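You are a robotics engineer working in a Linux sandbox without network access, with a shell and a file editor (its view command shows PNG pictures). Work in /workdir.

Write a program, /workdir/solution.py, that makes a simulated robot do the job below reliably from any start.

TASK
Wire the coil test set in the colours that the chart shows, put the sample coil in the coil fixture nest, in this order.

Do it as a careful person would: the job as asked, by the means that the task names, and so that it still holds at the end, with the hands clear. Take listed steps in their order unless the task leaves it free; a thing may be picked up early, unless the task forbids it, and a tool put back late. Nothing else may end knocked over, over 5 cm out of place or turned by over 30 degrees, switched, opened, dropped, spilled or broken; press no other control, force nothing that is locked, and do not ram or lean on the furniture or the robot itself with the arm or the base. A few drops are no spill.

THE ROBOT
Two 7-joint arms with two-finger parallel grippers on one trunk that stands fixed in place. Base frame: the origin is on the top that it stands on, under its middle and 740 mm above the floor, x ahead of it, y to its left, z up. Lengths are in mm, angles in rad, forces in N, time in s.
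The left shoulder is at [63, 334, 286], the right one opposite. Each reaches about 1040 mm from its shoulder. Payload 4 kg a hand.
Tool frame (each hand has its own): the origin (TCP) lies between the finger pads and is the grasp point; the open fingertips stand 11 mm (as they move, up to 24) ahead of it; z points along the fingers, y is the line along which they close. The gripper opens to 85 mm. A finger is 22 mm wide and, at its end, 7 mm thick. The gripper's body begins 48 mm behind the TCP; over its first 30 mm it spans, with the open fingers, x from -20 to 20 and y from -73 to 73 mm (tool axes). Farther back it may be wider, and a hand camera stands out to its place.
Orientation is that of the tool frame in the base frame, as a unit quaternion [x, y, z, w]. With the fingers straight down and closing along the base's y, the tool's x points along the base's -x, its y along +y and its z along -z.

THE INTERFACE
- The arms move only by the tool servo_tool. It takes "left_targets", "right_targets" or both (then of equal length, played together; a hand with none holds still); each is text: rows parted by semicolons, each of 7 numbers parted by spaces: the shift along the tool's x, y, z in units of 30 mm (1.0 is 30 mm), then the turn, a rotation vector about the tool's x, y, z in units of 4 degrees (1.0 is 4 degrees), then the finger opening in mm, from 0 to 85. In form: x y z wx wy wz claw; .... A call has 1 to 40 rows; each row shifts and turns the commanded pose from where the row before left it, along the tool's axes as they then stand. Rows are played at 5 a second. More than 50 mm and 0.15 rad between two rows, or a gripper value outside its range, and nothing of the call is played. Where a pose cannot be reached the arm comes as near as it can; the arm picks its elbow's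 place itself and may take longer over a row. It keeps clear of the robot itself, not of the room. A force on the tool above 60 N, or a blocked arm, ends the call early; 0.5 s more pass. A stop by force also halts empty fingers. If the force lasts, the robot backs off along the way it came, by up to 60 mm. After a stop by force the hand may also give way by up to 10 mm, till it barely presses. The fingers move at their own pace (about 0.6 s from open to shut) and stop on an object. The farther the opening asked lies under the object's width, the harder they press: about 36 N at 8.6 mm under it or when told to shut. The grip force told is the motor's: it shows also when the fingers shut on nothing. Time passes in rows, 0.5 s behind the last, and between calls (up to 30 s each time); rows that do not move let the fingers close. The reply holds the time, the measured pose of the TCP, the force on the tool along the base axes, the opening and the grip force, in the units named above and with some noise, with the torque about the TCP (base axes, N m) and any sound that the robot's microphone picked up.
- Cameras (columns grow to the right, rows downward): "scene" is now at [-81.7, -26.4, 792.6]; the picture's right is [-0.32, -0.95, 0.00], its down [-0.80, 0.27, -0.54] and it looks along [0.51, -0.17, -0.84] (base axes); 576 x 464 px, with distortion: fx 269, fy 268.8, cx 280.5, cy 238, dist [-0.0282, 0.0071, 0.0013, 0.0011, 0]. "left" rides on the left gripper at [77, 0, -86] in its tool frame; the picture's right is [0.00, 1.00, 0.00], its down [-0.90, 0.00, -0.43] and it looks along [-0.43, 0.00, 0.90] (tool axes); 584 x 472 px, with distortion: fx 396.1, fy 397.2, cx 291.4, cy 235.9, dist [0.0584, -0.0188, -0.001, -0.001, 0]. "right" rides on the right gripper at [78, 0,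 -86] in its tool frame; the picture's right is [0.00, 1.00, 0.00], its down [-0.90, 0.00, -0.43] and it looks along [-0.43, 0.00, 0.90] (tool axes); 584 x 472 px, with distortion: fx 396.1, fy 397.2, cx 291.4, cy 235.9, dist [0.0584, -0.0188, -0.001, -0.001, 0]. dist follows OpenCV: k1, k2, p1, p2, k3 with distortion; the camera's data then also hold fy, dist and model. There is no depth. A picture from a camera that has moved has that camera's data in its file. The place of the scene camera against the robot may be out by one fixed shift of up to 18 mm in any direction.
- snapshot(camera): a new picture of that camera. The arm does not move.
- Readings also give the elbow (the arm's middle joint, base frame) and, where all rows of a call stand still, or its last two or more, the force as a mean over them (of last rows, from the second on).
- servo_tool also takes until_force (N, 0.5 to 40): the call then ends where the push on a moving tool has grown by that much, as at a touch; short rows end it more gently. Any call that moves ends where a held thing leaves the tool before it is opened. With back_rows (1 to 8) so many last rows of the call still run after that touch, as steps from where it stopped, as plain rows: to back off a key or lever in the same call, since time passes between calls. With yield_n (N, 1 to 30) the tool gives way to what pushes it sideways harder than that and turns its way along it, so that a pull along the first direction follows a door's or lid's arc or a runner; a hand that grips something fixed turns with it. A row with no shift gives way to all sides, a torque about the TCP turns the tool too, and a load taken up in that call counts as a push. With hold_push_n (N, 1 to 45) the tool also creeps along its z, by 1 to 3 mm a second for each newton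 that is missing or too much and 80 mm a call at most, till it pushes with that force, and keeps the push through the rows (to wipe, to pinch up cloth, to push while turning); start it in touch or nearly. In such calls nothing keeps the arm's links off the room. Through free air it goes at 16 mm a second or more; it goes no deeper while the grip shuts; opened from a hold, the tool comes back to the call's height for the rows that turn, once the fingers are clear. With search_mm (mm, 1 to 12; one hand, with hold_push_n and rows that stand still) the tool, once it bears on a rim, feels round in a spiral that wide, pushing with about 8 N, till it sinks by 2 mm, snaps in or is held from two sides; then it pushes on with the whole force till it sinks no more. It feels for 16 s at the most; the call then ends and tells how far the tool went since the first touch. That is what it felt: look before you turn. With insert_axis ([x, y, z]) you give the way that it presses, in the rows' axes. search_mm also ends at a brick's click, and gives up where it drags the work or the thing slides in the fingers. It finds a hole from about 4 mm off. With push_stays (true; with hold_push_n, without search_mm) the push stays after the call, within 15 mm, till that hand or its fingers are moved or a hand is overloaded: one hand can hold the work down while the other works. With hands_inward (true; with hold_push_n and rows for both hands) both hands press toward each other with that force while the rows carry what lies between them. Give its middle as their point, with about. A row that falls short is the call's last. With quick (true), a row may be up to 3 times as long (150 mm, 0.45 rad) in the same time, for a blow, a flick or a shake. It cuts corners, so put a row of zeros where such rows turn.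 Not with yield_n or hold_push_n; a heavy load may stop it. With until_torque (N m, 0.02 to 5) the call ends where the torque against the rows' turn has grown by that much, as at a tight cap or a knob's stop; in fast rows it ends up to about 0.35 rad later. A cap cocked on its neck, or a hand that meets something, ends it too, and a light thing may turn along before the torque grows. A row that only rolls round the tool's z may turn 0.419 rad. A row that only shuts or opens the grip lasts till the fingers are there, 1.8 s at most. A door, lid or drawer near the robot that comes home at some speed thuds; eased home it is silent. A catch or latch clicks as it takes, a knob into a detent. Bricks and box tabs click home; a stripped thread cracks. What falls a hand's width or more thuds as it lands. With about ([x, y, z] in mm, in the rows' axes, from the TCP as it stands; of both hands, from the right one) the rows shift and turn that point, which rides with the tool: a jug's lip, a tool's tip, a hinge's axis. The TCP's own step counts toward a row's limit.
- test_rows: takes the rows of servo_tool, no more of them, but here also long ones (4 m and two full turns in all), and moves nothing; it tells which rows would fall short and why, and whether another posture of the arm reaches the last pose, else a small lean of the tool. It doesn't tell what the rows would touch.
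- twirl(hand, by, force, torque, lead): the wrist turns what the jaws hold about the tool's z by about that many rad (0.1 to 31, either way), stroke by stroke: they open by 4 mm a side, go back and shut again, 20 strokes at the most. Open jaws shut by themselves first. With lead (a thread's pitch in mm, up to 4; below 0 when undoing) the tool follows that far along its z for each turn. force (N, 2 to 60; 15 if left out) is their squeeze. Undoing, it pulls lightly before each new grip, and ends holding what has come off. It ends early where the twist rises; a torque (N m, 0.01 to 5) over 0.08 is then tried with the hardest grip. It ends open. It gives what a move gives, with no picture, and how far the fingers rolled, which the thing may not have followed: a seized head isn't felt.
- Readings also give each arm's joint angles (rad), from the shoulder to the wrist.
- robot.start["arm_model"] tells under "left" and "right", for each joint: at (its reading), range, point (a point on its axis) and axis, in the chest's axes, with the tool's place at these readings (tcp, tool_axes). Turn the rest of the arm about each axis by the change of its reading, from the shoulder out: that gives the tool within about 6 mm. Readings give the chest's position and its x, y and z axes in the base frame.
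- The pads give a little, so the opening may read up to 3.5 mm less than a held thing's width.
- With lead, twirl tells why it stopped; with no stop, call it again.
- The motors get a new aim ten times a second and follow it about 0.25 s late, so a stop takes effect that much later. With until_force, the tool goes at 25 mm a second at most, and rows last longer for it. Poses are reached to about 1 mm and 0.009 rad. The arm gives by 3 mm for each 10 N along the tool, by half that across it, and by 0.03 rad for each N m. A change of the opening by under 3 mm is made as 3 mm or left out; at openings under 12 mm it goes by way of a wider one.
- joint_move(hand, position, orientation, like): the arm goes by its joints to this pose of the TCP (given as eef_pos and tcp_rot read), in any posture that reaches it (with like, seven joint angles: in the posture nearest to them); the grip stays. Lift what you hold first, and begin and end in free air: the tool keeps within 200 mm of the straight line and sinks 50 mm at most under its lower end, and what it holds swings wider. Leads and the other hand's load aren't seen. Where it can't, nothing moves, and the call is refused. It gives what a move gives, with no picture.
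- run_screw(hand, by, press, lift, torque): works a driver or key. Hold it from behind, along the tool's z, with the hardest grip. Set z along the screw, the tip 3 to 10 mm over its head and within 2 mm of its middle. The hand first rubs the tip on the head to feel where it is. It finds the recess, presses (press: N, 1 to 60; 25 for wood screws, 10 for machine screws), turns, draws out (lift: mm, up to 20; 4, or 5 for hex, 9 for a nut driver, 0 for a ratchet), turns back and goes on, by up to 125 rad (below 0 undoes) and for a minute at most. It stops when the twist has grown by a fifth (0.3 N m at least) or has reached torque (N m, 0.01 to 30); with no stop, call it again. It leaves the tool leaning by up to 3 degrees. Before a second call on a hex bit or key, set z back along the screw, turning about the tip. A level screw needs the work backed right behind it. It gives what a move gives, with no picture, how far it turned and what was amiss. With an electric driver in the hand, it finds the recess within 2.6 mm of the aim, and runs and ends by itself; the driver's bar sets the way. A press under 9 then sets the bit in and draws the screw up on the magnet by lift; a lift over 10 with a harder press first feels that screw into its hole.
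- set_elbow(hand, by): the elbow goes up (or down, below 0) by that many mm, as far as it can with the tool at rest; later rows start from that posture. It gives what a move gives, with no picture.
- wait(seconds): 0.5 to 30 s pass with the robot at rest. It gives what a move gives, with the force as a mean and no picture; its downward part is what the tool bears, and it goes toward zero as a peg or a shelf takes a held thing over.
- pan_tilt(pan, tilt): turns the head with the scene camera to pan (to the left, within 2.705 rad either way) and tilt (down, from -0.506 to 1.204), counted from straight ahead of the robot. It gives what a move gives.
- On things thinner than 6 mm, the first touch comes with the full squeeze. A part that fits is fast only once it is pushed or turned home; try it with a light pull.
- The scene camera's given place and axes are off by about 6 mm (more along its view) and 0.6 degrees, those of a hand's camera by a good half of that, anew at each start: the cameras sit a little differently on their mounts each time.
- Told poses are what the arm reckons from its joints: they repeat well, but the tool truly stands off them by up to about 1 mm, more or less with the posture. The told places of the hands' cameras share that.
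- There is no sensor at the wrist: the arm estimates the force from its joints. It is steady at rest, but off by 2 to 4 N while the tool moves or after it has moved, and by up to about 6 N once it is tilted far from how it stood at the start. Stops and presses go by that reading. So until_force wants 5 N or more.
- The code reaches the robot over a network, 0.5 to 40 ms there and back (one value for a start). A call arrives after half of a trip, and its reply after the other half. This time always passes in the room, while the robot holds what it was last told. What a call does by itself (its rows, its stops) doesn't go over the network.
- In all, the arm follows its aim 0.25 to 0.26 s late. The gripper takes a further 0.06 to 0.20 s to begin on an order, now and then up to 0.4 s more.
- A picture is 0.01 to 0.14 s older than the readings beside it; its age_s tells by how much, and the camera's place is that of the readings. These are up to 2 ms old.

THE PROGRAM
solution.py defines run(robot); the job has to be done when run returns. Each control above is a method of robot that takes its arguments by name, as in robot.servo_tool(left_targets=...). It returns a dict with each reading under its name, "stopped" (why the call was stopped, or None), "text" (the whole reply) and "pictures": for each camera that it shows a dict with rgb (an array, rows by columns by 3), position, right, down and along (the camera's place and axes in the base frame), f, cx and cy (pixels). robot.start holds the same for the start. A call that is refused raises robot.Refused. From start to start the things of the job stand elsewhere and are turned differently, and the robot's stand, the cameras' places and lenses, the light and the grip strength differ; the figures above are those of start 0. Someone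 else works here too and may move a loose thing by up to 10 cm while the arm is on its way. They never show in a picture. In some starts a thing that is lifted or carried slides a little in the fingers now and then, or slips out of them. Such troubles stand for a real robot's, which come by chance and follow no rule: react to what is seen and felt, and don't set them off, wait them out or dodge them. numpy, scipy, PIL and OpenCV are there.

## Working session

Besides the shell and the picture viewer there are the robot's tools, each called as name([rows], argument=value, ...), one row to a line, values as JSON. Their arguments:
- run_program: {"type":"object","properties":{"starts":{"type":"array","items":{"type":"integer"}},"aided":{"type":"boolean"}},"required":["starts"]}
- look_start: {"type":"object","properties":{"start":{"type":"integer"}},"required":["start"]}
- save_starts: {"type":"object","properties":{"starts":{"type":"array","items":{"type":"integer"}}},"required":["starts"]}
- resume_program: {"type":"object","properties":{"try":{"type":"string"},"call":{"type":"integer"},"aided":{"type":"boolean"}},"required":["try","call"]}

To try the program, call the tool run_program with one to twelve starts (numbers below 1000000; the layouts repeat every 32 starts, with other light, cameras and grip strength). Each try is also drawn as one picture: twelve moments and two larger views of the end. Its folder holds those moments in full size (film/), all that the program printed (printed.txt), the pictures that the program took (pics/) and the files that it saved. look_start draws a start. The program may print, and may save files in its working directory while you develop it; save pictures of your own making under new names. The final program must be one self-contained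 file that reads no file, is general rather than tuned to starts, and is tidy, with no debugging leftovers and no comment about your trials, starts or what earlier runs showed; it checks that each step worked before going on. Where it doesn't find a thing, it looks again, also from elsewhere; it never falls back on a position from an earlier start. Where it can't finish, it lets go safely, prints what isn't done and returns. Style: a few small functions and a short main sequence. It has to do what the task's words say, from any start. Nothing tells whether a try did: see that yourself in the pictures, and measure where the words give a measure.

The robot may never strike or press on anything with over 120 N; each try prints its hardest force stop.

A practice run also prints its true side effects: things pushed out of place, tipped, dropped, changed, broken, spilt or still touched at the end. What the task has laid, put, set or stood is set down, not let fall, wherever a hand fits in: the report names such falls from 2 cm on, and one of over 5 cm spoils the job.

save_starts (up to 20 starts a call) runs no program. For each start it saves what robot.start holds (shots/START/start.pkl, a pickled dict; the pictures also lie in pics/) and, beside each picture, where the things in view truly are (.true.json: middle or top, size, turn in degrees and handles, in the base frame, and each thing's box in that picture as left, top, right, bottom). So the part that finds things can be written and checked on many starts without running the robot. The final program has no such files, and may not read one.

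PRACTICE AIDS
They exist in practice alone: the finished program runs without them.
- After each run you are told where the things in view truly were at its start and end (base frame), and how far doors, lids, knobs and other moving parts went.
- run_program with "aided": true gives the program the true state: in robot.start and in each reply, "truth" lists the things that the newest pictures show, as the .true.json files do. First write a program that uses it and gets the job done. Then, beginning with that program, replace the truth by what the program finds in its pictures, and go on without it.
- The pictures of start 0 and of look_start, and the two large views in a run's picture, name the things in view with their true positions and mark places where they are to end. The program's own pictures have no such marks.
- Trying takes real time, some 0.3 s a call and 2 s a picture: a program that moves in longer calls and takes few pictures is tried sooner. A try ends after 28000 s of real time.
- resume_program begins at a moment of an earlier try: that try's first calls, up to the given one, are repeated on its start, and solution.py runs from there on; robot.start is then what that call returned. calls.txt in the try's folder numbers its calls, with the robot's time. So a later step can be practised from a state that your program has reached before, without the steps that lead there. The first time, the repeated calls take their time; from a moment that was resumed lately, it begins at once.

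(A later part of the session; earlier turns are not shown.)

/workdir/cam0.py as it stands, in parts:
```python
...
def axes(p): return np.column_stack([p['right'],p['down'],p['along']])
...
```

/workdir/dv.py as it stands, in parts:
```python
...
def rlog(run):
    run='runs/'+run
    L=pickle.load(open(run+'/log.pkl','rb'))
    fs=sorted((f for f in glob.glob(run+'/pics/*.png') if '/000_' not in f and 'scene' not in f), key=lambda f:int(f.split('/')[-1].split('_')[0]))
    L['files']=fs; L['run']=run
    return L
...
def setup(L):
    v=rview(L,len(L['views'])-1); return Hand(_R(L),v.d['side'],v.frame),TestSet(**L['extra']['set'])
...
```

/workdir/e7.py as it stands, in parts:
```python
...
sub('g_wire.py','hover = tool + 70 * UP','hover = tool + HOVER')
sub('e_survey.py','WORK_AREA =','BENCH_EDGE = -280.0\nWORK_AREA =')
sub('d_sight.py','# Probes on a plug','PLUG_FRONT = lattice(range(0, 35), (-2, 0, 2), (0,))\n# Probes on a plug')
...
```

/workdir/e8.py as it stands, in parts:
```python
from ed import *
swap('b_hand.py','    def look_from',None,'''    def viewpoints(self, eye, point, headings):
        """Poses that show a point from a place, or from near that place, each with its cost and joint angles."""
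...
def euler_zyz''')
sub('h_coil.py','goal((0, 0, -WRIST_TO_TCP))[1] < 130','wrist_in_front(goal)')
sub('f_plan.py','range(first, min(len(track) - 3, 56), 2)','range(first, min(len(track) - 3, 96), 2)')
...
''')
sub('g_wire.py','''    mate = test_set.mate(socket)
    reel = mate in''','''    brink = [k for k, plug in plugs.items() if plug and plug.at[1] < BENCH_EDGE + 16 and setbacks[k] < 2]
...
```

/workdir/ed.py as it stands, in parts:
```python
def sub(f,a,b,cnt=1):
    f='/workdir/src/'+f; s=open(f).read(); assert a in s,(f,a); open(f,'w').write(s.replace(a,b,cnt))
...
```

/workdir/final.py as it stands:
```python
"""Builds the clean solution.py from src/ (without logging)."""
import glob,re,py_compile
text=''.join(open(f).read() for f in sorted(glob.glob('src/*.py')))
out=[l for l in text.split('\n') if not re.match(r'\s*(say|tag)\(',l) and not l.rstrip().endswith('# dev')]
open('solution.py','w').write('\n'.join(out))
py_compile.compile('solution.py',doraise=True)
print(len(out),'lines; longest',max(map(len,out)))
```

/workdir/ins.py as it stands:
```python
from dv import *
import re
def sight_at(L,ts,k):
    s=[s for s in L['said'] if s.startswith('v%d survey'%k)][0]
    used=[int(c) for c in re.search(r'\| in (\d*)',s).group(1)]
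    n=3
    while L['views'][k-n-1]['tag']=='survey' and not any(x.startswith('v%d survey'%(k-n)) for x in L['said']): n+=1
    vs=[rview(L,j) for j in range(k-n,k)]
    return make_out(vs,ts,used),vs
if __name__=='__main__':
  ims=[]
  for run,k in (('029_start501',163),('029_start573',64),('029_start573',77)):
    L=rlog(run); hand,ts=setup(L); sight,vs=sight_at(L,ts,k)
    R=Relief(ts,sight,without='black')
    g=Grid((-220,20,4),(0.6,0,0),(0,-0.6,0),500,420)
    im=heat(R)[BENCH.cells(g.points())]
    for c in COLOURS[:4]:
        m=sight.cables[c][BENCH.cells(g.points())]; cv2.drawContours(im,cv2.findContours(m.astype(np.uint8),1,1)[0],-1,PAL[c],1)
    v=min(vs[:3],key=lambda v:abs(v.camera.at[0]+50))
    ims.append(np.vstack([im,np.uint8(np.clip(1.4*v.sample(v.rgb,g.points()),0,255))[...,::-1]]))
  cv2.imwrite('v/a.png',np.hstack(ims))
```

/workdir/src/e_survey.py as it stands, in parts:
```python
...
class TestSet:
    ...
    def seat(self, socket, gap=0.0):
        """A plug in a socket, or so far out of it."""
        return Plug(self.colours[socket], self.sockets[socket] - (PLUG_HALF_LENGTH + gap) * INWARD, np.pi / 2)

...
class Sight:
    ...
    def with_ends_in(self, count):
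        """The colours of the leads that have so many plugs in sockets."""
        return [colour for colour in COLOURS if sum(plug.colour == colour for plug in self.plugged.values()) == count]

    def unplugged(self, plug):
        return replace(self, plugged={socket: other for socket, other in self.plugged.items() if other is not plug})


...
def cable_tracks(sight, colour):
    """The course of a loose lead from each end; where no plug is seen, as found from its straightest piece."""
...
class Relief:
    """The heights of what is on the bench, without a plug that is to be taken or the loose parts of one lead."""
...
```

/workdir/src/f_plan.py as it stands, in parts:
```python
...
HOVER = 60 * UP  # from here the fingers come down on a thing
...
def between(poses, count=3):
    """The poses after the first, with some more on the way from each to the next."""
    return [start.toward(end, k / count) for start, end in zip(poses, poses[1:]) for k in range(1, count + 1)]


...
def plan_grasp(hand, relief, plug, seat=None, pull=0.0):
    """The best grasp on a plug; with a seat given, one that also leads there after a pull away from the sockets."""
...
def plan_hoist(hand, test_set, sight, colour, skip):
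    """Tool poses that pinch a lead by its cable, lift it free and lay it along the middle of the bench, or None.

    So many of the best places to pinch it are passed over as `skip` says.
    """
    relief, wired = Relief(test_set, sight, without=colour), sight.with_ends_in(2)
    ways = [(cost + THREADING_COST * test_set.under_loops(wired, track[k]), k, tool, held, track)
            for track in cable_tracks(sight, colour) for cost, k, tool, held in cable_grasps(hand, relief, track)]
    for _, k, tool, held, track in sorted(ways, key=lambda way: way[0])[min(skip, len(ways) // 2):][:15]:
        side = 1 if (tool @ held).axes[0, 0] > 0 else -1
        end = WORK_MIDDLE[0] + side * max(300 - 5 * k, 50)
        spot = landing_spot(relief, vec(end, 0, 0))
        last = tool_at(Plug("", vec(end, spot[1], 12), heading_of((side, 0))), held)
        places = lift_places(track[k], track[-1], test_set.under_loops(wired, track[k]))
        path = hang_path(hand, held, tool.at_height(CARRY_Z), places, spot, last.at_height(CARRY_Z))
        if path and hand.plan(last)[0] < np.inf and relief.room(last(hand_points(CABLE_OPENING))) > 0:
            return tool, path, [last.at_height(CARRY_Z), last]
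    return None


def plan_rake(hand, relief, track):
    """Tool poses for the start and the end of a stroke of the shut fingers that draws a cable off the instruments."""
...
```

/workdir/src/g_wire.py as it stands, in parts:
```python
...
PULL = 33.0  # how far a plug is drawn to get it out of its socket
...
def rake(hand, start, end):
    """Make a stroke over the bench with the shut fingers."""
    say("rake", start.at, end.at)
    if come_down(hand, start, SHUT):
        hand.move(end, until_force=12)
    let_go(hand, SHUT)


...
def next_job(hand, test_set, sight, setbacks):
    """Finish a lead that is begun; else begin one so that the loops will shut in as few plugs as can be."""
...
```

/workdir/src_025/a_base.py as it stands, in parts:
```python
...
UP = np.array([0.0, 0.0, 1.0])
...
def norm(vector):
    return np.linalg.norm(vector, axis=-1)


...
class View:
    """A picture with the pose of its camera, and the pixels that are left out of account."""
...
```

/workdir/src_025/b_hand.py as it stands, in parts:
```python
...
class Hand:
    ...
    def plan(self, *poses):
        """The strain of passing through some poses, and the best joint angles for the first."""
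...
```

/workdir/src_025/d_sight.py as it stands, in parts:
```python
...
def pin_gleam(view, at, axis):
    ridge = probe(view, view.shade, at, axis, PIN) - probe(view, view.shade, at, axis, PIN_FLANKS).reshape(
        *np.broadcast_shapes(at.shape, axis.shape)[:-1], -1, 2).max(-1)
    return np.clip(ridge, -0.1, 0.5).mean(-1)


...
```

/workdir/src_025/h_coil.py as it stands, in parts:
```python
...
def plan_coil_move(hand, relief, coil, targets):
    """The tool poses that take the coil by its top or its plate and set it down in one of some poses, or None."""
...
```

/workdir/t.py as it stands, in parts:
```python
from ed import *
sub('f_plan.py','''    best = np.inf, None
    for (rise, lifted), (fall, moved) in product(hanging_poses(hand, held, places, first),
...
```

View /workdir/v/a.png

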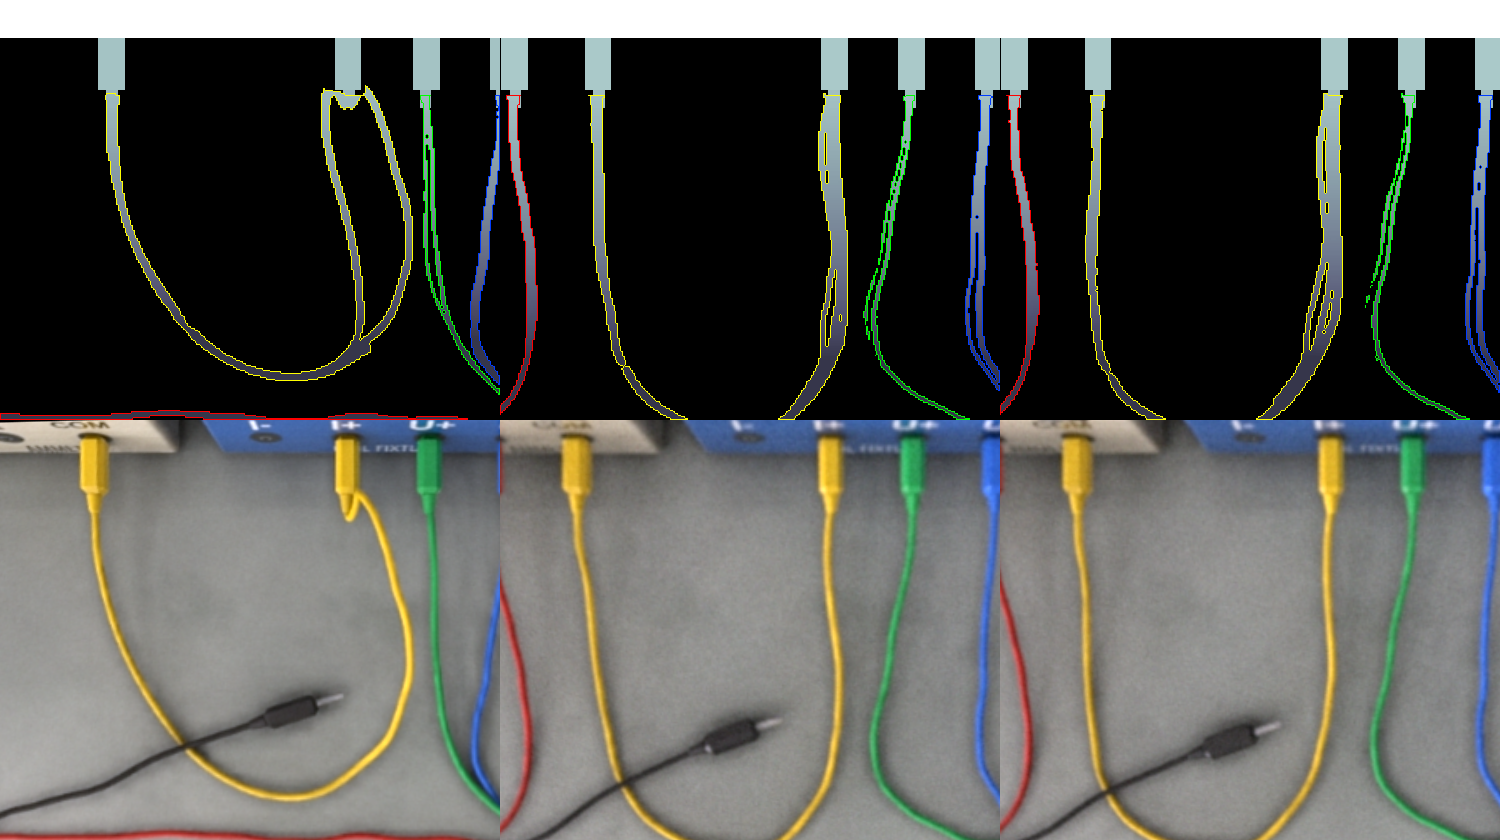

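```bash
cd /workdir && python3 - <<'E'
from ed import *
sub('f_plan.py',"max(300 - 5 * k, 50)","max(230 - 5 * k, 30)")
E
cat src/c_setup.py src/d_sight.py
```

```text
# ---------------------------------------------------------------- the test set

FIXTURE_HALF_DEPTH = 55.0
SOCKET_COUNT = 10


def spot_layout(picture):
    """A rough bench frame from a scene picture: at the blue fixture's face, facing the chart."""
    view = View(picture, camera_of(picture))
    points = Grid.flat((0, -640), (1100, 640), CASE_TOP, 4).points()
    flat = view.sample(view.rgb, points)
    red, green, blue = np.moveaxis(flat / np.median(flat[np.abs(points[..., 1]) < 300], axis=0), -1, 0)
    top = largest_blob(opened((blue > 1.5 * red + 0.05) & (blue > 1.15 * green), 3))
    if top.sum() < 450:
        return None
    middle = np.mean(np.percentile(points[top], (3, 97), axis=0), axis=0)
    printed = np.abs(np.gradient(np.log(green + 0.1), axis=1)) > 0.08  # the chart has many edges across the row
    beside = [np.all(np.abs(points - middle - (50, side * 250, 0)) < (220, 130, 1), -1) for side in (1, -1)]
    left, right = (printed[area].mean() for area in beside)
    if max(left, right) < 1.5 * min(left, right):
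        return None
    axes = turn(UP * (0.0 if left > right else np.pi))
    return Pose(middle * (1, 1, 0) - FIXTURE_HALF_DEPTH * axes[:, 1], axes)


def find_layout(robot):
    frame = spot_layout(robot.start["pictures"]["scene"])
    for pan in (0.0, -0.4, 0.4):
        if frame is None:
            robot.pan_tilt(pan=pan, tilt=1.0)
            frame = spot_layout(robot.snapshot(camera="scene")["pictures"]["scene"])
    if frame is None:
        raise Unfinished("the test set wasn't found")
    return frame


def park(hand):
    """Lift the spare hand over the chart to its own side, out of the other's way."""
    hand.move(hand.aim.at_height(440.0))
    place = hand.frame.inverse()(hand.foot + (260, 0, 440))
    if not hand.travel(min((Pose(place, attitude(heading, 0.2)) for heading in np.radians(range(0, 360, 45))),
                           key=lambda pose: hand.plan(pose)[0])):
        raise Unfinished("the spare hand is in the way")


def spot_sockets(view, face):
    """Pixels of the sockets (dark discs round a metal ring) on an upright plane near y = face."""
    grid = Grid((view.camera.at[0] - 320, face, 62), (0.5, 0, 0), (0, 0, -0.5), 1280, 128)
    radius = np.hypot(*(np.indices((49, 49)) - 24)) / 2
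    pattern = np.clip(2 * (radius - 8.75), 0, 1) + 0.8 * np.clip(1.3 - 2 * np.abs(radius - 2.85), 0, 1)
    score = cv2.matchTemplate(view.sample(view.rgb.max(-1), grid.points()),
                              cv2.GaussianBlur(pattern.astype(np.float32), (0, 0), 1), cv2.TM_CCOEFF_NORMED)
    found = []
    for row, column in np.argwhere((score == cv2.dilate(score, disc(31)))[1:-1, 1:-1] & (score[1:-1, 1:-1] > 0.86)) + 1:
        down, across = score[row - 1:row + 2, column], score[row, column - 1:column + 2]
        shift = [0.5 * (a - c) / (a - 2 * b + c - 1e-9) for a, b, c in (down, across)]
        point = grid.point(row + 24 + shift[0], column + 24 + shift[1])
        if view.sees(point + lattice((-9, 9), (0,), (-9, 9))).all():
            found.append(point)
    return found


def fit_sockets(hand, sightings, places):
    """Fit the row of sockets and the camera's seat to the sightings (told camera, picture, socket, pixel).

    Returns the row's frame, the sockets in that frame and the typical miss in pixels.
    """
    def unpack(values):
        row = Pose(vec(0, values[6], 0), turn(UP * values[7]))
        return row, np.column_stack([values[9:], np.zeros(len(places)), np.full(len(places), values[8])])

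    def misses(values):
        row, sockets = unpack(values)
        seen = [View(picture, camera @ small_move(values)).project(row(sockets[index])) - pixel
                for camera, picture, index, pixel in sightings]
        return np.concatenate([*seen, values[:3] / 30, values[3:6] / 0.03, values[6:8] / (100, 0.2)])

    start = np.r_[np.zeros(6), np.mean(places, 0)[1], 0.0, np.mean(places, 0)[2], np.array(places)[:, 0]]
    fit = least_squares(misses, start, loss="soft_l1", f_scale=0.5, x_scale="jac")
    hand.mount = small_move(fit.x)
    return (*unpack(fit.x), np.median(np.abs(fit.fun)))


def socket_viewpoints(hand):
    """Poses that show the instruments' faces: first from the front, then from all angles."""
    shots = [(0, 0, 30, 330), (0, 0, 42, 200), (-260, 0, 30, 330), (240, 0, 30, 330), (0, 0, 0, 190),
             (0, 45, 20, 220), (0, -45, 20, 220), (-330, 0, 20, 240), (200, 0, 20, 220),
             (-180, 0, 35, 380), (150, 0, 35, 380), (-380, 20, 25, 300), (330, -20, 25, 300)]
    for x, yaw, lean, distance in shots:
        poses = [hand.facing(vec(x, 0, 30), attitude(np.radians(90 + yaw), np.radians(lean), np.radians(roll)),
                             distance, dip=-0.05) for roll in (0, 15, -15, 30, -30)]
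        costs = [hand.plan(pose)[0] + 0.3 * k for k, pose in enumerate(poses)]
        if min(costs) < np.inf:
            yield poses[np.argmin(costs)]


def find_sockets(hand):
    """Find all sockets, calibrate the hand's camera on them and set the bench frame by their row."""
    places, sightings = [], []
    for count, pose in enumerate(socket_viewpoints(hand), 1):
        if not hand.travel(pose):
            continue
        view = hand.look()
        for point in spot_sockets(view, np.mean(places, 0)[1] if places else 0.0):
            gaps = [abs(point[0] - place[0]) for place in places]
            if not gaps or min(gaps) > 24:
                places.append(point)
            index = np.argmin([abs(point[0] - place[0]) for place in places])
            sightings.append((view.camera @ hand.mount.inverse(), view.picture, index, view.project(point)))
        if count < 2 or len(places) < 3:
            continue
        row, sockets, miss = fit_sockets(hand, sightings, places)
        places = list(row(sockets))
        sure = sockets[np.bincount([sighting[2] for sighting in sightings]) > (count < 11)]
        if count >= 9 and len(sure) == SOCKET_COUNT and miss < 0.6:
            hand.shift_frame(row)
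            return sure[np.argsort(sure[:, 0])]
    raise Unfinished("the sockets weren't all found")


# ---------------------------------------------------------------- finding plugs

PLUG_HALF_WIDTH, PLUG_HALF_LENGTH, PIN_LENGTH = 6.5, 16.0, 16.0
CABLE_RADIUS = 2.0
PLUG_LINE = lattice((-20, 0, 18), (0,), (0,))
PLUG_FRONT = lattice(range(0, 35), (-2, 0, 2), (0,))
# Probes on a plug's outline, along it (toward the pin) and across it.
BODY = lattice(range(-14, 15, 2), (-4.5, -1.5, 1.5, 4.5))
FLANKS = lattice(range(-14, 15, 2), (-10.5, 10.5))
TAIL = lattice(range(-32, -17, 2), (-1, 1))
SHOULDERS = lattice(range(-24, -17), (-6, 6))
PIN = lattice(range(19, 31), (0,))
PIN_FLANKS = lattice(range(19, 31), (-3.5, 3.5))
HALF_EDGE = np.array([(u, 6.9, 0, 1) for u in range(-12, 13, 2)]
                     + [(u, 6 + u / 8, 0, 1) for u in range(-25, -17)]
                     + [(14.6, 5.5, 0.7, 0.7), (-14.6, 5.5, -0.7, 0.7)] * 3 + [(16.3, 3.2, 1, 0), (16.3, 1, 1, 0)] * 2)
EDGE = np.vstack([HALF_EDGE, HALF_EDGE * (1, -1, 1, -1)])  # places on the edge, with the outward direction


@dataclass(eq=False)
class Plug:
    colour: str
    at: np.ndarray  # the middle of its body
    heading: float
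    rise: float = 0.0
    score: float = 0.0

    @property
    def pose(self):
        """Its x points along the pin."""
        return Pose(self.at, turn(self.heading * UP) @ turn((0, -self.rise, 0)))


def probe(view, image, at, axis, probes):
    """Values of an image on the plane through a plug's axis that faces the camera; 0 where hidden."""
    across = np.cross(axis, at - view.camera.at)
    frame = np.stack(np.broadcast_arrays(axis, across / norm(across)[..., None]), -2)
    return view.sample(image, at[..., None, :] + probes @ frame)


def pin_gleam(view, at, axis):
    ridge = probe(view, view.shade, at, axis, PIN) - probe(view, view.shade, at, axis, PIN_FLANKS).reshape(
        *np.broadcast_shapes(at.shape, axis.shape)[:-1], -1, 2).max(-1)
    return np.clip(ridge, -0.1, 0.5).mean(-1)


def share_of(view, colour, at, axis, probes, least=0.3):
    """The share of the probes in sight that show a colour; at least the share `least` counts as in sight."""
    ink, seen = (probe(view, image, at, axis, probes).mean(-1) for image in (view.inks[colour], view.free))
    return ink / np.maximum(seen, least)


def seated_likeness(view, colour, at):
    """Near 1 where a plug of this colour sits in a socket."""
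    body, flanks, tail, shoulders = (share_of(view, colour, at, INWARD, probes, least) for probes, least in (
        (BODY, 0.4), (FLANKS, 0.3), (TAIL, 0.8), (SHOULDERS, 0.3)))
    return body - 0.6 * flanks + 0.35 * (tail - shoulders)


def loose_likeness(view, colour, at, axis):
    """Well over 1 where a plug of this colour lies so, also under another cable; less on bare cables."""
    ink, seen = (probe(view, image[colour], at, axis, BODY) for image in (view.inks, view.uncovered))
    full, seen = (values.reshape(*values.shape[:-1], -1, 4).min(-1).mean(-1) for values in (ink, seen))
    beside = share_of(view, colour, at, axis, FLANKS) + share_of(view, colour, at, axis, PIN)
    return 1.15 * full + 0.5 * np.minimum(full / np.maximum(seen, 0.4), 1) - 0.5 * beside + 0.9 * pin_gleam(view, at, axis)


def edge_contrast(view, plug, swell=0.0):
    """How well a plug's outline, widened by `swell` for the blur, follows the edges in a picture."""
    axis = plug.pose.axes[:, 0]
    image, gain = (view.shade, -2.0) if plug.colour == "black" else (view.inks[plug.colour], 1.0)
    inside, outside, beyond = (EDGE[:, :2] + (swell + out) * EDGE[:, 2:] for out in (-1.1, 1.1, 2.0))
    step = probe(view, image, plug.at, axis, inside) - probe(view, image, plug.at, axis, outside)
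    seen = probe(view, view.free, plug.at, axis, beyond) > 0.99
    return np.mean(seen * np.clip(gain * step, -1, 1)) + 0.3 * pin_gleam(view, plug.at, axis)


def likeliest_plug(view, colour, point):
    """The best fit of a plug that lies near a point, in coarse steps and then in fine ones."""
    plug = Plug(colour, point, 0.0)
    for shifts, turns in ((np.arange(-12, 13, 4), range(0, 360, 15)), (np.arange(-3, 4, 1.5), range(-10, 11, 5))):
        places, headings = plug.at + lattice(shifts, shifts, (0,)), plug.heading + np.radians(turns)
        scores = loose_likeness(view, colour, places[:, None], np.array([level(heading) for heading in headings]))
        place, heading = np.unravel_index(np.argmax(scores), scores.shape)
        plug = Plug(colour, places[place], headings[heading], score=scores.max())
    return plug


def spot_plugs(view, grid):
    """The plugs that a picture shows lying on a grid's plane."""
    found, points = [], grid.points()
    for colour in COLOURS:
        ink, seen = (view.sample(image[colour], points) for image in (view.inks, view.uncovered))
        near, wide = (cv2.GaussianBlur(ink, (0, 0), reach) / np.maximum(cv2.GaussianBlur(seen, (0, 0), reach), 0.7)
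                      for reach in (5 / grid.step, 14 / grid.step))
        peaks = (near > 0.55) & (near - wide > 0.18) & (near == cv2.dilate(near, disc(int(24 / grid.step) | 1)))
        found += [likeliest_plug(view, colour, point) for point in points[peaks][np.argsort(-near[peaks])[:10]]]
    return [plug for plug in found if plug.score > 1.05 and view.sees(plug.pose(PLUG_LINE + 3 * UP)).all()]


def raised_guess(views, plug):
    """A plug's likeliest place, heading and rise over all pictures, also where it rests on other cables."""
    turns = np.radians(lattice([*range(-20, 21, 5), *range(160, 201, 5)], (-24, -12, 0, 12, 24))) + (plug.heading, 0)
    axes = np.array([np.cos(rise) * level(heading) + np.sin(rise) * UP for heading, rise in turns])
    best = plug
    for z in PLUG_HALF_WIDTH + np.arange(0, 19, 3):
        places = Pose(plug.at * (1, 1, 0), plug.pose.axes)(lattice(range(-12, 13, 3), range(-6, 7, 2), (z,)))
        scores = np.mean([loose_likeness(view, plug.colour, places[:, None], axes) for view in views], axis=0)
        scores -= 0.004 * z + (np.abs(turns[:, 1]) > (z - 2) / 20)  # neither end can be under the bench
        place, way = np.unravel_index(np.argmax(scores), scores.shape)
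        if best is plug or scores.max() > best.score:
            best = Plug(plug.colour, places[place], *turns[way], scores.max())
    return best


def fit_plug(views, plug):
    """Refine a plug's place, with its height and rise, from pictures taken from different places."""
    def placed(values):
        return replace(plug, at=values[:3], heading=values[3], rise=values[4])

    def score(values):
        doubt = (2e-3 * abs(values[2] - PLUG_HALF_WIDTH) + 0.3 * values[4] ** 2 + 0.01 * values[5] ** 2
                 + max(PLUG_HALF_WIDTH - values[2], 0))
        return np.mean([edge_contrast(view, placed(values), values[5]) for view in views]) - doubt
    best = max((climb(score, (*guess.at, guess.heading, guess.rise, 0.2), (1.5, 1.5, 2.0, 0.07, 0.1, 0.4))
                for guess in (plug, raised_guess(views, plug))), key=score)
    if best[2] < PLUG_HALF_WIDTH + 3.2 and abs(best[4]) < 0.1:  # it lies flat on the bench
        best[2], best[4] = PLUG_HALF_WIDTH, 0.0
    return placed(best)


# ---------------------------------------------------------------- finding the coil and its nest

COIL_RADIUS, COIL_HEIGHT, COIL_PLATE = 17.7, 42.0, 12.0  # its square plate stands on short legs
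COIL_MIDDLE = 25 * UP  # the middle of its winding
COIL_PARTS = (lattice((-15, 15), (-15, 15), (0, 7)), lattice((-18, 18), (-18, 18), (7, COIL_PLATE)),
              cylinder(16.5, COIL_PLATE, 37.5), cylinder(COIL_RADIUS, 39, COIL_HEIGHT))  # legs, plate, winding, top
NEST_FLOOR, NEST_RIM = 62.0, 74.0


def square(half, z):
    """Points along the sides of a square."""
    side = np.arange(-0.9, 1, 0.1)
    return np.vstack([lattice(side * half, (-half, half), (z,)), lattice((-half, half), side * half, (z,))])


def coil_hull(at, margin=0.0):
    return at + cylinder(COIL_RADIUS + margin, COIL_PLATE, COIL_HEIGHT)


def coil_likeness(view, at):
    """Near 1 where the coil stands: a round black top, with its yellow winding seen under it."""
    top = np.vstack([circle(radius, COIL_HEIGHT) for radius in (9, 12, 15)])
    black, around = (view.sample(view.inks["black"], at + ring).mean() for ring in (top, circle(24, COIL_HEIGHT)))
    winding = view.outline(coil_hull(at, -2)) & ~view.outline(at + circle(COIL_RADIUS + 1, COIL_HEIGHT))
    yellow = (view.inks["yellow"][winding].sum() + 5) / (winding.sum() + 10)
    return black - around - 0.5 + min(yellow, 0.5)


def spot_coil(view, grid):
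    """The likeliest place of the coil on a grid's plane, after its likeness."""
    ink = view.sample(view.inks["black"], grid.points() + COIL_HEIGHT * UP)
    near, wide = (cv2.GaussianBlur(ink, (0, 0), reach / grid.step) for reach in (9, 25))
    peaks = (near - wide > 0.25) & (near - wide == cv2.dilate(near - wide, disc(9)))
    places = [at + shift for at in grid.points()[peaks][:12] for shift in lattice(*[(-3, 0, 3)] * 2, (0,))]
    return max(((coil_likeness(view, at), at) for at in places), key=lambda pair: pair[0], default=(0.0, None))


def darkening(view, inside, outside):
    """How much darker the points inside an outline are than those outside, where both are seen."""
    inner, outer = (np.minimum(view.sample(view.shade, points), 1) for points in (inside, outside))
    return np.mean((view.sees(inside) & view.sees(outside)) * (outer - inner))


def fit_coil(views, guess):
    """The coil's pose: its place by its round top, its turn by its square plate."""
    def top_fit(values):
        rings = [values + circle(COIL_RADIUS + out, COIL_HEIGHT, 72) for out in (-1.2, 1.2)]
        return np.mean([darkening(view, *rings) for view in views]) - 0.002 * (values[2] - guess[2]) ** 2

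    def plate_fit(angle):
        sides = [Pose(at, turn(angle * UP))(square(18.7 + out, COIL_PLATE)) for out in (-1.5, 1.5)]
        return sum(darkening(view, *sides) for view in around)

    at = np.r_[climb(top_fit, guess, (2, 2, 2))[:2], guess[2]]
    around = [view.without(view.outline(coil_hull(at, 0.5))) for view in views]
    angles = np.radians(np.arange(90))
    scores = ndimage.gaussian_filter1d([plate_fit(angle) for angle in angles], 3, mode="wrap")
    return Pose(at, turn(angles[np.argmax(scores)] * UP))


def spot_winding(view, grid):
    """Where on a grid's plane a picture shows a patch of yellow as wide as the coil's side, or None."""
    yellow = view.sample(view.inks["yellow"], grid.points() + COIL_RADIUS * UP)
    patch = largest_blob(opened(yellow > 0.5, int(20 / grid.step)))
    return grid.points()[patch].mean(0) if patch.any() else None


def side_likeness(view, coil):
    """Up to 1 where a picture shows the coil from the side in this pose."""
    legs, plate, winding, top = (view.outline(coil(part)) & ~view.hidden for part in COIL_PARTS)
    eye = coil.inverse()(view.camera.at)[2]
    winding &= ~(top & (eye > COIL_HEIGHT)) & ~(plate & (eye < COIL_PLATE))
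    parts = (("yellow", winding), ("black", (legs | plate | top) & ~winding))
    area = (42 * view.picture["f"] / norm(coil(COIL_MIDDLE) - view.camera.at)) ** 2
    return sum(np.sum(2 * view.inks[colour][mask] - 1) for colour, mask in parts) / area


def fit_lying_coil(views, guesses):
    """The pose of the coil on its side near one of some places, or None."""
    def placed(z, x, y, heading, tilt):
        return Pose(vec(x, y, z + 18), turn(heading * UP) @ turn((0, tilt, 0))) @ Pose(-COIL_MIDDLE, np.eye(3))

    def score(coil):
        return np.mean([side_likeness(view, coil) for view in views])

    def refined(z, *start):
        return placed(z, *climb(lambda values: score(placed(z, *values)), start, (2, 2, 0.15, 0.1)))
    starts = [(z, x, y, heading, np.pi / 2) for x, y, z in guesses for heading in np.radians(range(0, 360, 15))]
    best = max(starmap(refined, sorted(starts, key=lambda start: score(placed(*start)))[-4:]), key=score, default=None)
    return best if best and score(best) > 0.3 else None


def fit_nest(view, guess):
    """The middle of the nest's floor, found by its pale square rim; None if it isn't there."""
    grid = Grid.flat(guess - 60, guess + 60, NEST_RIM, 0.5)
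    away = np.abs(np.indices((129, 129)) - 64).max(0) / 2
    pale = view.sample(view.rgb[..., 0], grid.points())
    score = cv2.matchTemplate(pale, np.float32(np.abs(away - 23) < 2.5), cv2.TM_CCOEFF_NORMED)
    row, column = np.unravel_index(np.argmax(score), score.shape)
    return grid.point(row + 64, column + 64) + (NEST_FLOOR - NEST_RIM) * UP if score.max() > 0.5 else None


# ---------------------------------------------------------------- reading the chart

def chart_colours(view):
    """The colours of the chart's row of dots from left to right, or None if they can't be read."""
    _, saturation, value = view.hsv
    inks = dict(view.inks, black=0.5 * (1 - saturation))
    marks = cv2.morphologyEx(value * (1 - saturation), cv2.MORPH_BLACKHAT, disc(25))
    blots = cv2.morphologyEx(marks, cv2.MORPH_OPEN, disc(7))
    labels, count = ndimage.label((blots > 0.4) & (blots > 0.85 * cv2.dilate(blots, disc(11))) & ~view.hidden)
    dots = np.array(ndimage.center_of_mass(blots, labels, range(1, count + 1)))
    rightward = np.diff(view.project(view.camera((0, 0, 300)) + lattice((0, 10), (0,), (0,))), axis=0)[0, ::-1]
    for first, last in combinations(dots, 2):
        along = (last - first) / norm(last - first)
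        row = dots[np.abs((dots - first) @ (along[1], -along[0])) < 3]
        if len(row) == SOCKET_COUNT and abs(along @ rightward) > 0.9 * norm(rightward):
            spots = np.rint(row[np.argsort(row @ rightward)]).astype(int)
            colours = [max(COLOURS, key=lambda colour: inks[colour][r - 2:r + 3, c - 2:c + 3].sum()) for r, c in spots]
            if all(colours.count(colour) == 2 for colour in COLOURS):
                return colours
    return None
```

```bash
cd /workdir && python3 final.py && python3 undef.py; awk 'length>120{print FILENAME": "NR": "length}' solution.py | wc -l; awk 'length>120' solution.py; python3 -m pyflakes solution.py 2>&1 | head; cat undef.py
```

```text
1808 lines; longest 123
unused ['run']
12
        return View(dict(picture, rgb=np.float32(100 * (picture["rgb"] / np.median(self.tints, axis=0)))), camera, fingers)
    return 1.15 * full + 0.5 * np.minimum(full / np.maximum(seen, 0.4), 1) - 0.5 * beside + 0.9 * pin_gleam(view, at, axis)
    slopes = [plug.at[2] + 8 - norm((points - plug.at)[..., :2]) / 5 for plug in plugged.values() if plug.colour == colour]
    views = [hand.look_from(point + distance * UP + side * across, point) for side in (0.27 * distance, -0.27 * distance)]
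        ways.append((0.7 * rank + abs(pitch - 0.5) + 0.3 * abs(turned) + hand.plan(low, *between([low, pose]))[0], pose))
    """Tool poses that lift the held lead till it hangs free over a spot, from where it can be laid out to a last pose."""
    return sorted((0.012 * abs(lean - 10) + 0.06 * abs(roll) + 0.05 * abs(skew), *np.radians([lean, roll, skew]), flipped)
    for k, behind, roll, length, flipped in product(range(8, len(track) - 8, 2), (10, 7, 5), (15, 25), (100, 50), (0, 1)):
                best = min(best, (cost + hand.plan(start + HOVER, start, end)[0], (start, end)), key=lambda rake: rake[0])
    """Move a loose lead whose plugs can't be taken by its cable; off the instruments first, where it lies against them."""
    """How much it matters to take a lead early: it lies where seated plugs will shut it in, or near the bench's edge."""
    detours = (plan_coil_move(hand, relief, coil, [pose]) for pose in lying if plan_coil_move(hand, relief, pose, upright))
python3.13: No module named pyflakes
import builtins,symtable,sys
src=open(sys.argv[1] if len(sys.argv)>1 else '/workdir/solution.py').read()
top=symtable.symtable(src,'s','exec'); defined={s.get_name() for s in top.get_symbols() if s.is_assigned() or s.is_imported() or s.is_namespace()}
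used=set()
def walk(t):
    for s in t.get_symbols():
        if (s.is_global() or t is top) and s.is_referenced():
            used.add(s.get_name())
            if s.get_name() not in defined and not hasattr(builtins,s.get_name()): print('undefined',s.get_name(),t.get_name())
    for c in t.get_children(): walk(c)
walk(top); print('unused',sorted(defined-used))
```

```bash
cd /workdir && python3 - <<'E'
from ed import *
sub('b_hand.py','''        return View(dict(picture, rgb=np.float32(100 * (picture["rgb"] / np.median(self.tints, axis=0)))), camera, fingers)
''','''        balanced = np.float32(100 * (picture["rgb"] / np.median(self.tints, axis=0)))
        return View(dict(picture, rgb=balanced), camera, fingers)
''')
sub('d_sight.py','''    return 1.15 * full + 0.5 * np.minimum(full / np.maximum(seen, 0.4), 1) - 0.5 * beside + 0.9 * pin_gleam(view, at, axis)
''','''    full_where_seen = np.minimum(full / np.maximum(seen, 0.4), 1)
    return 1.15 * full + 0.5 * full_where_seen - 0.5 * beside + 0.9 * pin_gleam(view, at, axis)
''')
sub('e_survey.py','''    slopes = [plug.at[2] + 8 - norm((points - plug.at)[..., :2]) / 5 for plug in plugged.values() if plug.colour == colour]
''','''    ends = [plug.at for plug in plugged.values() if plug.colour == colour]
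    slopes = [end[2] + 8 - norm((points - end)[..., :2]) / 5 for end in ends]
''')
sub('e_survey.py','''point + distance * UP + side * across, point) for side in (0.27 * distance, -0.27 * distance)]''','''point + distance * (UP + side * across), point) for side in (0.27, -0.27)]''')
sub('f_plan.py','''        ways.append((0.7 * rank + abs(pitch - 0.5) + 0.3 * abs(turned) + hand.plan(low, *between([low, pose]))[0], pose))
''','''        strain = hand.plan(low, *between([low, pose]))[0]
        ways.append((0.7 * rank + abs(pitch - 0.5) + 0.3 * abs(turned) + strain, pose))
''')
sub('f_plan.py','"""Tool poses that lift the held lead till it hangs free over a spot, from where it can be laid out to a last pose."""','"""Tool poses that lift the held lead till it hangs free over a spot, to be laid out from there to a last pose."""')
sub('f_plan.py','''    return sorted((0.012 * abs(lean - 10) + 0.06 * abs(roll) + 0.05 * abs(skew), *np.radians([lean, roll, skew]), flipped)
                  for lean, roll, skew in angles for flipped in (False, True))''','''    return sorted((0.012 * abs(lean - 10) + 0.06 * abs(roll) + 0.05 * abs(skew), *np.radians([lean, roll, skew]), flip)
                  for lean, roll, skew in angles for flip in (False, True))''')
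sub('f_plan.py','''    for k, behind, roll, length, flipped in product(range(8, len(track) - 8, 2), (10, 7, 5), (15, 25), (100, 50), (0, 1)):
''','''    choices = product(range(8, len(track) - 8, 2), (10, 7, 5), (15, 25), (100, 50), (False, True))
    for k, behind, roll, length, flipped in choices:
''')
sub('f_plan.py','''                best = min(best, (cost + hand.plan(start + HOVER, start, end)[0], (start, end)), key=lambda rake: rake[0])
''','''                cost += hand.plan(start + HOVER, start, end)[0]
                best = (cost, (start, end)) if cost < best[0] else best
''')
sub('g_wire.py','''"""Move a loose lead whose plugs can't be taken by its cable; off the instruments first, where it lies against them."""''','''"""Move a loose lead by its cable, or rake it off the instruments where it lies against them."""''')
sub('g_wire.py','''"""How much it matters to take a lead early: it lies where seated plugs will shut it in, or near the bench's edge."""''','''"""How much it matters to take a lead early: seated plugs would shut it in, or it lies near the bench's edge."""''')
sub('h_coil.py','''    detours = (plan_coil_move(hand, relief, coil, [pose]) for pose in lying if plan_coil_move(hand, relief, pose, upright))
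''','''    detours = (plan_coil_move(hand, relief, coil, [pose])
               for pose in lying if plan_coil_move(hand, relief, pose, upright))
''')
E
./build.sh dev/log.py dev/run.py; python3 undef.py; cat > smoke.py <<'E'
from dv import *
from ins import sight_at
for run,k,col,sock in (('029_start501',163,'black',4),('029_start564',164,'black',4),('029_start564',59,'black',0),('029_start553',39,'blue',9)):
    L=rlog(run); hand,ts=setup(L); t=time.time(); sight,vs=sight_at(L,ts,k)
    print(run,k,[(p.colour,p.at) for p in sight.loose if p.colour==col],sorted(sight.plugged),round(time.time()-t,1))
    job=next_job(hand,ts,sight,[]); print('  job',job.cost,job.colour,job.socket,job.restart)
    if col in sight.with_ends_in(0):
        p=plan_hoist(hand,ts,sight,col,0); print('  hoist',p and (p[0].at,p[2][-1].at))
        print('  rake',[ (lambda s: s and s[0].at)(plan_rake(hand,Relief(ts,sight,without=col),tr)) for tr in cable_tracks(sight,col)])
    else:
        seated=[p for p in sight.plugged.values() if p.colour==col][0]
        g=plan_grasp(hand,Relief(ts,sight.unplugged(seated),without=col),seated,ts.seat(0),PULL+3); print('  unplug',g.cost,g.opening,g.tool and g.tool.axes[:,2]*100)
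E
timeout 550 python3 smoke.py
```

```text
unused []
029_start501 163 [('black', array([ -45. , -153.5,    6.5]))] [0, 3, 5, 6, 7, 8, 9] 2.8
  job 0.1668495506511708 black 4 False
  unplug 3.5598904329625225 26.0 [-54.5   0.  -83.9]
029_start564 164 [('black', array([ -85.5, -190. ,    6.5]))] [0, 1, 2, 3, 5, 6, 7, 8, 9] 3.1
  job 0.5742292625747518 black 4 False
  unplug 3.6744552506714956 26.0 [-53.6  17.4 -82.6]
029_start564 59 [('black', array([-388. , -102. ,    6.5])), ('black', array([132.5, -67.5,   6.5]))] [1, 2, 3, 5, 6, 7, 8, 9] 2.6
  job 3.0 black 0 False
  hoist (array([-330.9, -102. ,   25.9]), array([-252.9, -140. ,   35.9]))
  rake [array([-148.8,  -98.3,   25.2]), array([ 66.4, -79.2,  25.4])]
029_start553 39 [('blue', array([-340. ,  -36. ,    6.5])), ('blue', array([184.5, -44. ,   6.5]))] [3, 5, 6, 8] 3.2
  job 3.0 blue 9 False
  hoist None
  rake [array([-140.7,  -34.8,   25.2]), array([ 65.1, -30.3,  25.4])]
```

```bash
cd /workdir && rm -rf src_030 && cp -r src src_030 && python3 final.py && python3 undef.py && grep -n "say\|tag(\|# dev\|LOG\|pickle\|open(" solution.py | grep -v "opened(" ; cp solution.py final_030.py; sed -n '/^def press_home/,/^def insert/p;/^def wire/,/^# ----/p' solution.py
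```

```text
1815 lines; longest 120
unused ['run']
1311:    So many of the best places to pinch it are passed over as `skip` says.
def press_home(hand, axes, socket, rest):
    """Push a plug whose pin is in its socket, step by step, straight and free of side loads; True if it snapped in.

    `axes` are the tool's with the plug straight, `rest` is the force that the hand read in free air.
    """
    snapped = hand.heard("snap")
    for _ in range(18):
        load, tips = hand.force - rest, hand.pose(finger_sections(hand.width, 1)[0])
        if -load[1] > (SEATING_PUSH if snapped else HARDEST_PUSH) or tips[:, 1].max() > 0:
            break
        straight = hand.aim.axes @ turn(0.7 * turn_between(hand.pose.axes, axes))
        aim = Pose(hand.aim.at + 3.5 * INWARD + load * (0.3, 0, 0.3), straight)
        moved = hand.move(*(rocking(hand, aim, socket) if -load[1] > BINDING_PUSH else []), aim, step=8)
        snapped = snapped or hand.heard("snap")
        if not moved:
            break
    hand.move(Pose(hand.pose.at, axes))
    return snapped


def insert(hand, goal):
def wire(hand, test_set):
    """Put all plugs into their sockets, and see that they are home; returns the last sight of the bench."""
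    setbacks, presses = [], np.zeros(SOCKET_COUNT, int)
    used, home = set(), set()  # the sockets that may hold a plug, and those where it was pushed home
    for _ in range(60):
        sight = survey(hand, test_set, used)
        used = set(sight.plugged)
        home &= used
        if len(home) == SOCKET_COUNT:
            home -= {socket for socket in standing_out(hand, test_set) if presses[socket] < 3}
            if len(home) == SOCKET_COUNT:
                return sight
        if home != used:
            presses[list(used - home)] += 1
            used = home = home | {socket for socket in used - home if press_again(hand, test_set, sight, socket)}
            continue
        job = next_job(hand, test_set, sight, setbacks)
        restarts = restarts_of(job.colour, setbacks)
        if restarts > MOST_RESTARTS:
            break
        taken, seated = do_job(hand, test_set, sight, job, restarts)
        setbacks += [job] if job.restart or not seated else []
        if taken:
            used, presses[job.socket] = used | {job.socket}, 0
            home = home | {job.socket} if seated else home - {job.socket}
    raise Unfinished(f"{SOCKET_COUNT - len(home)} plugs aren't in their sockets")


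# ---------------------------------------------------------------- the coil
```

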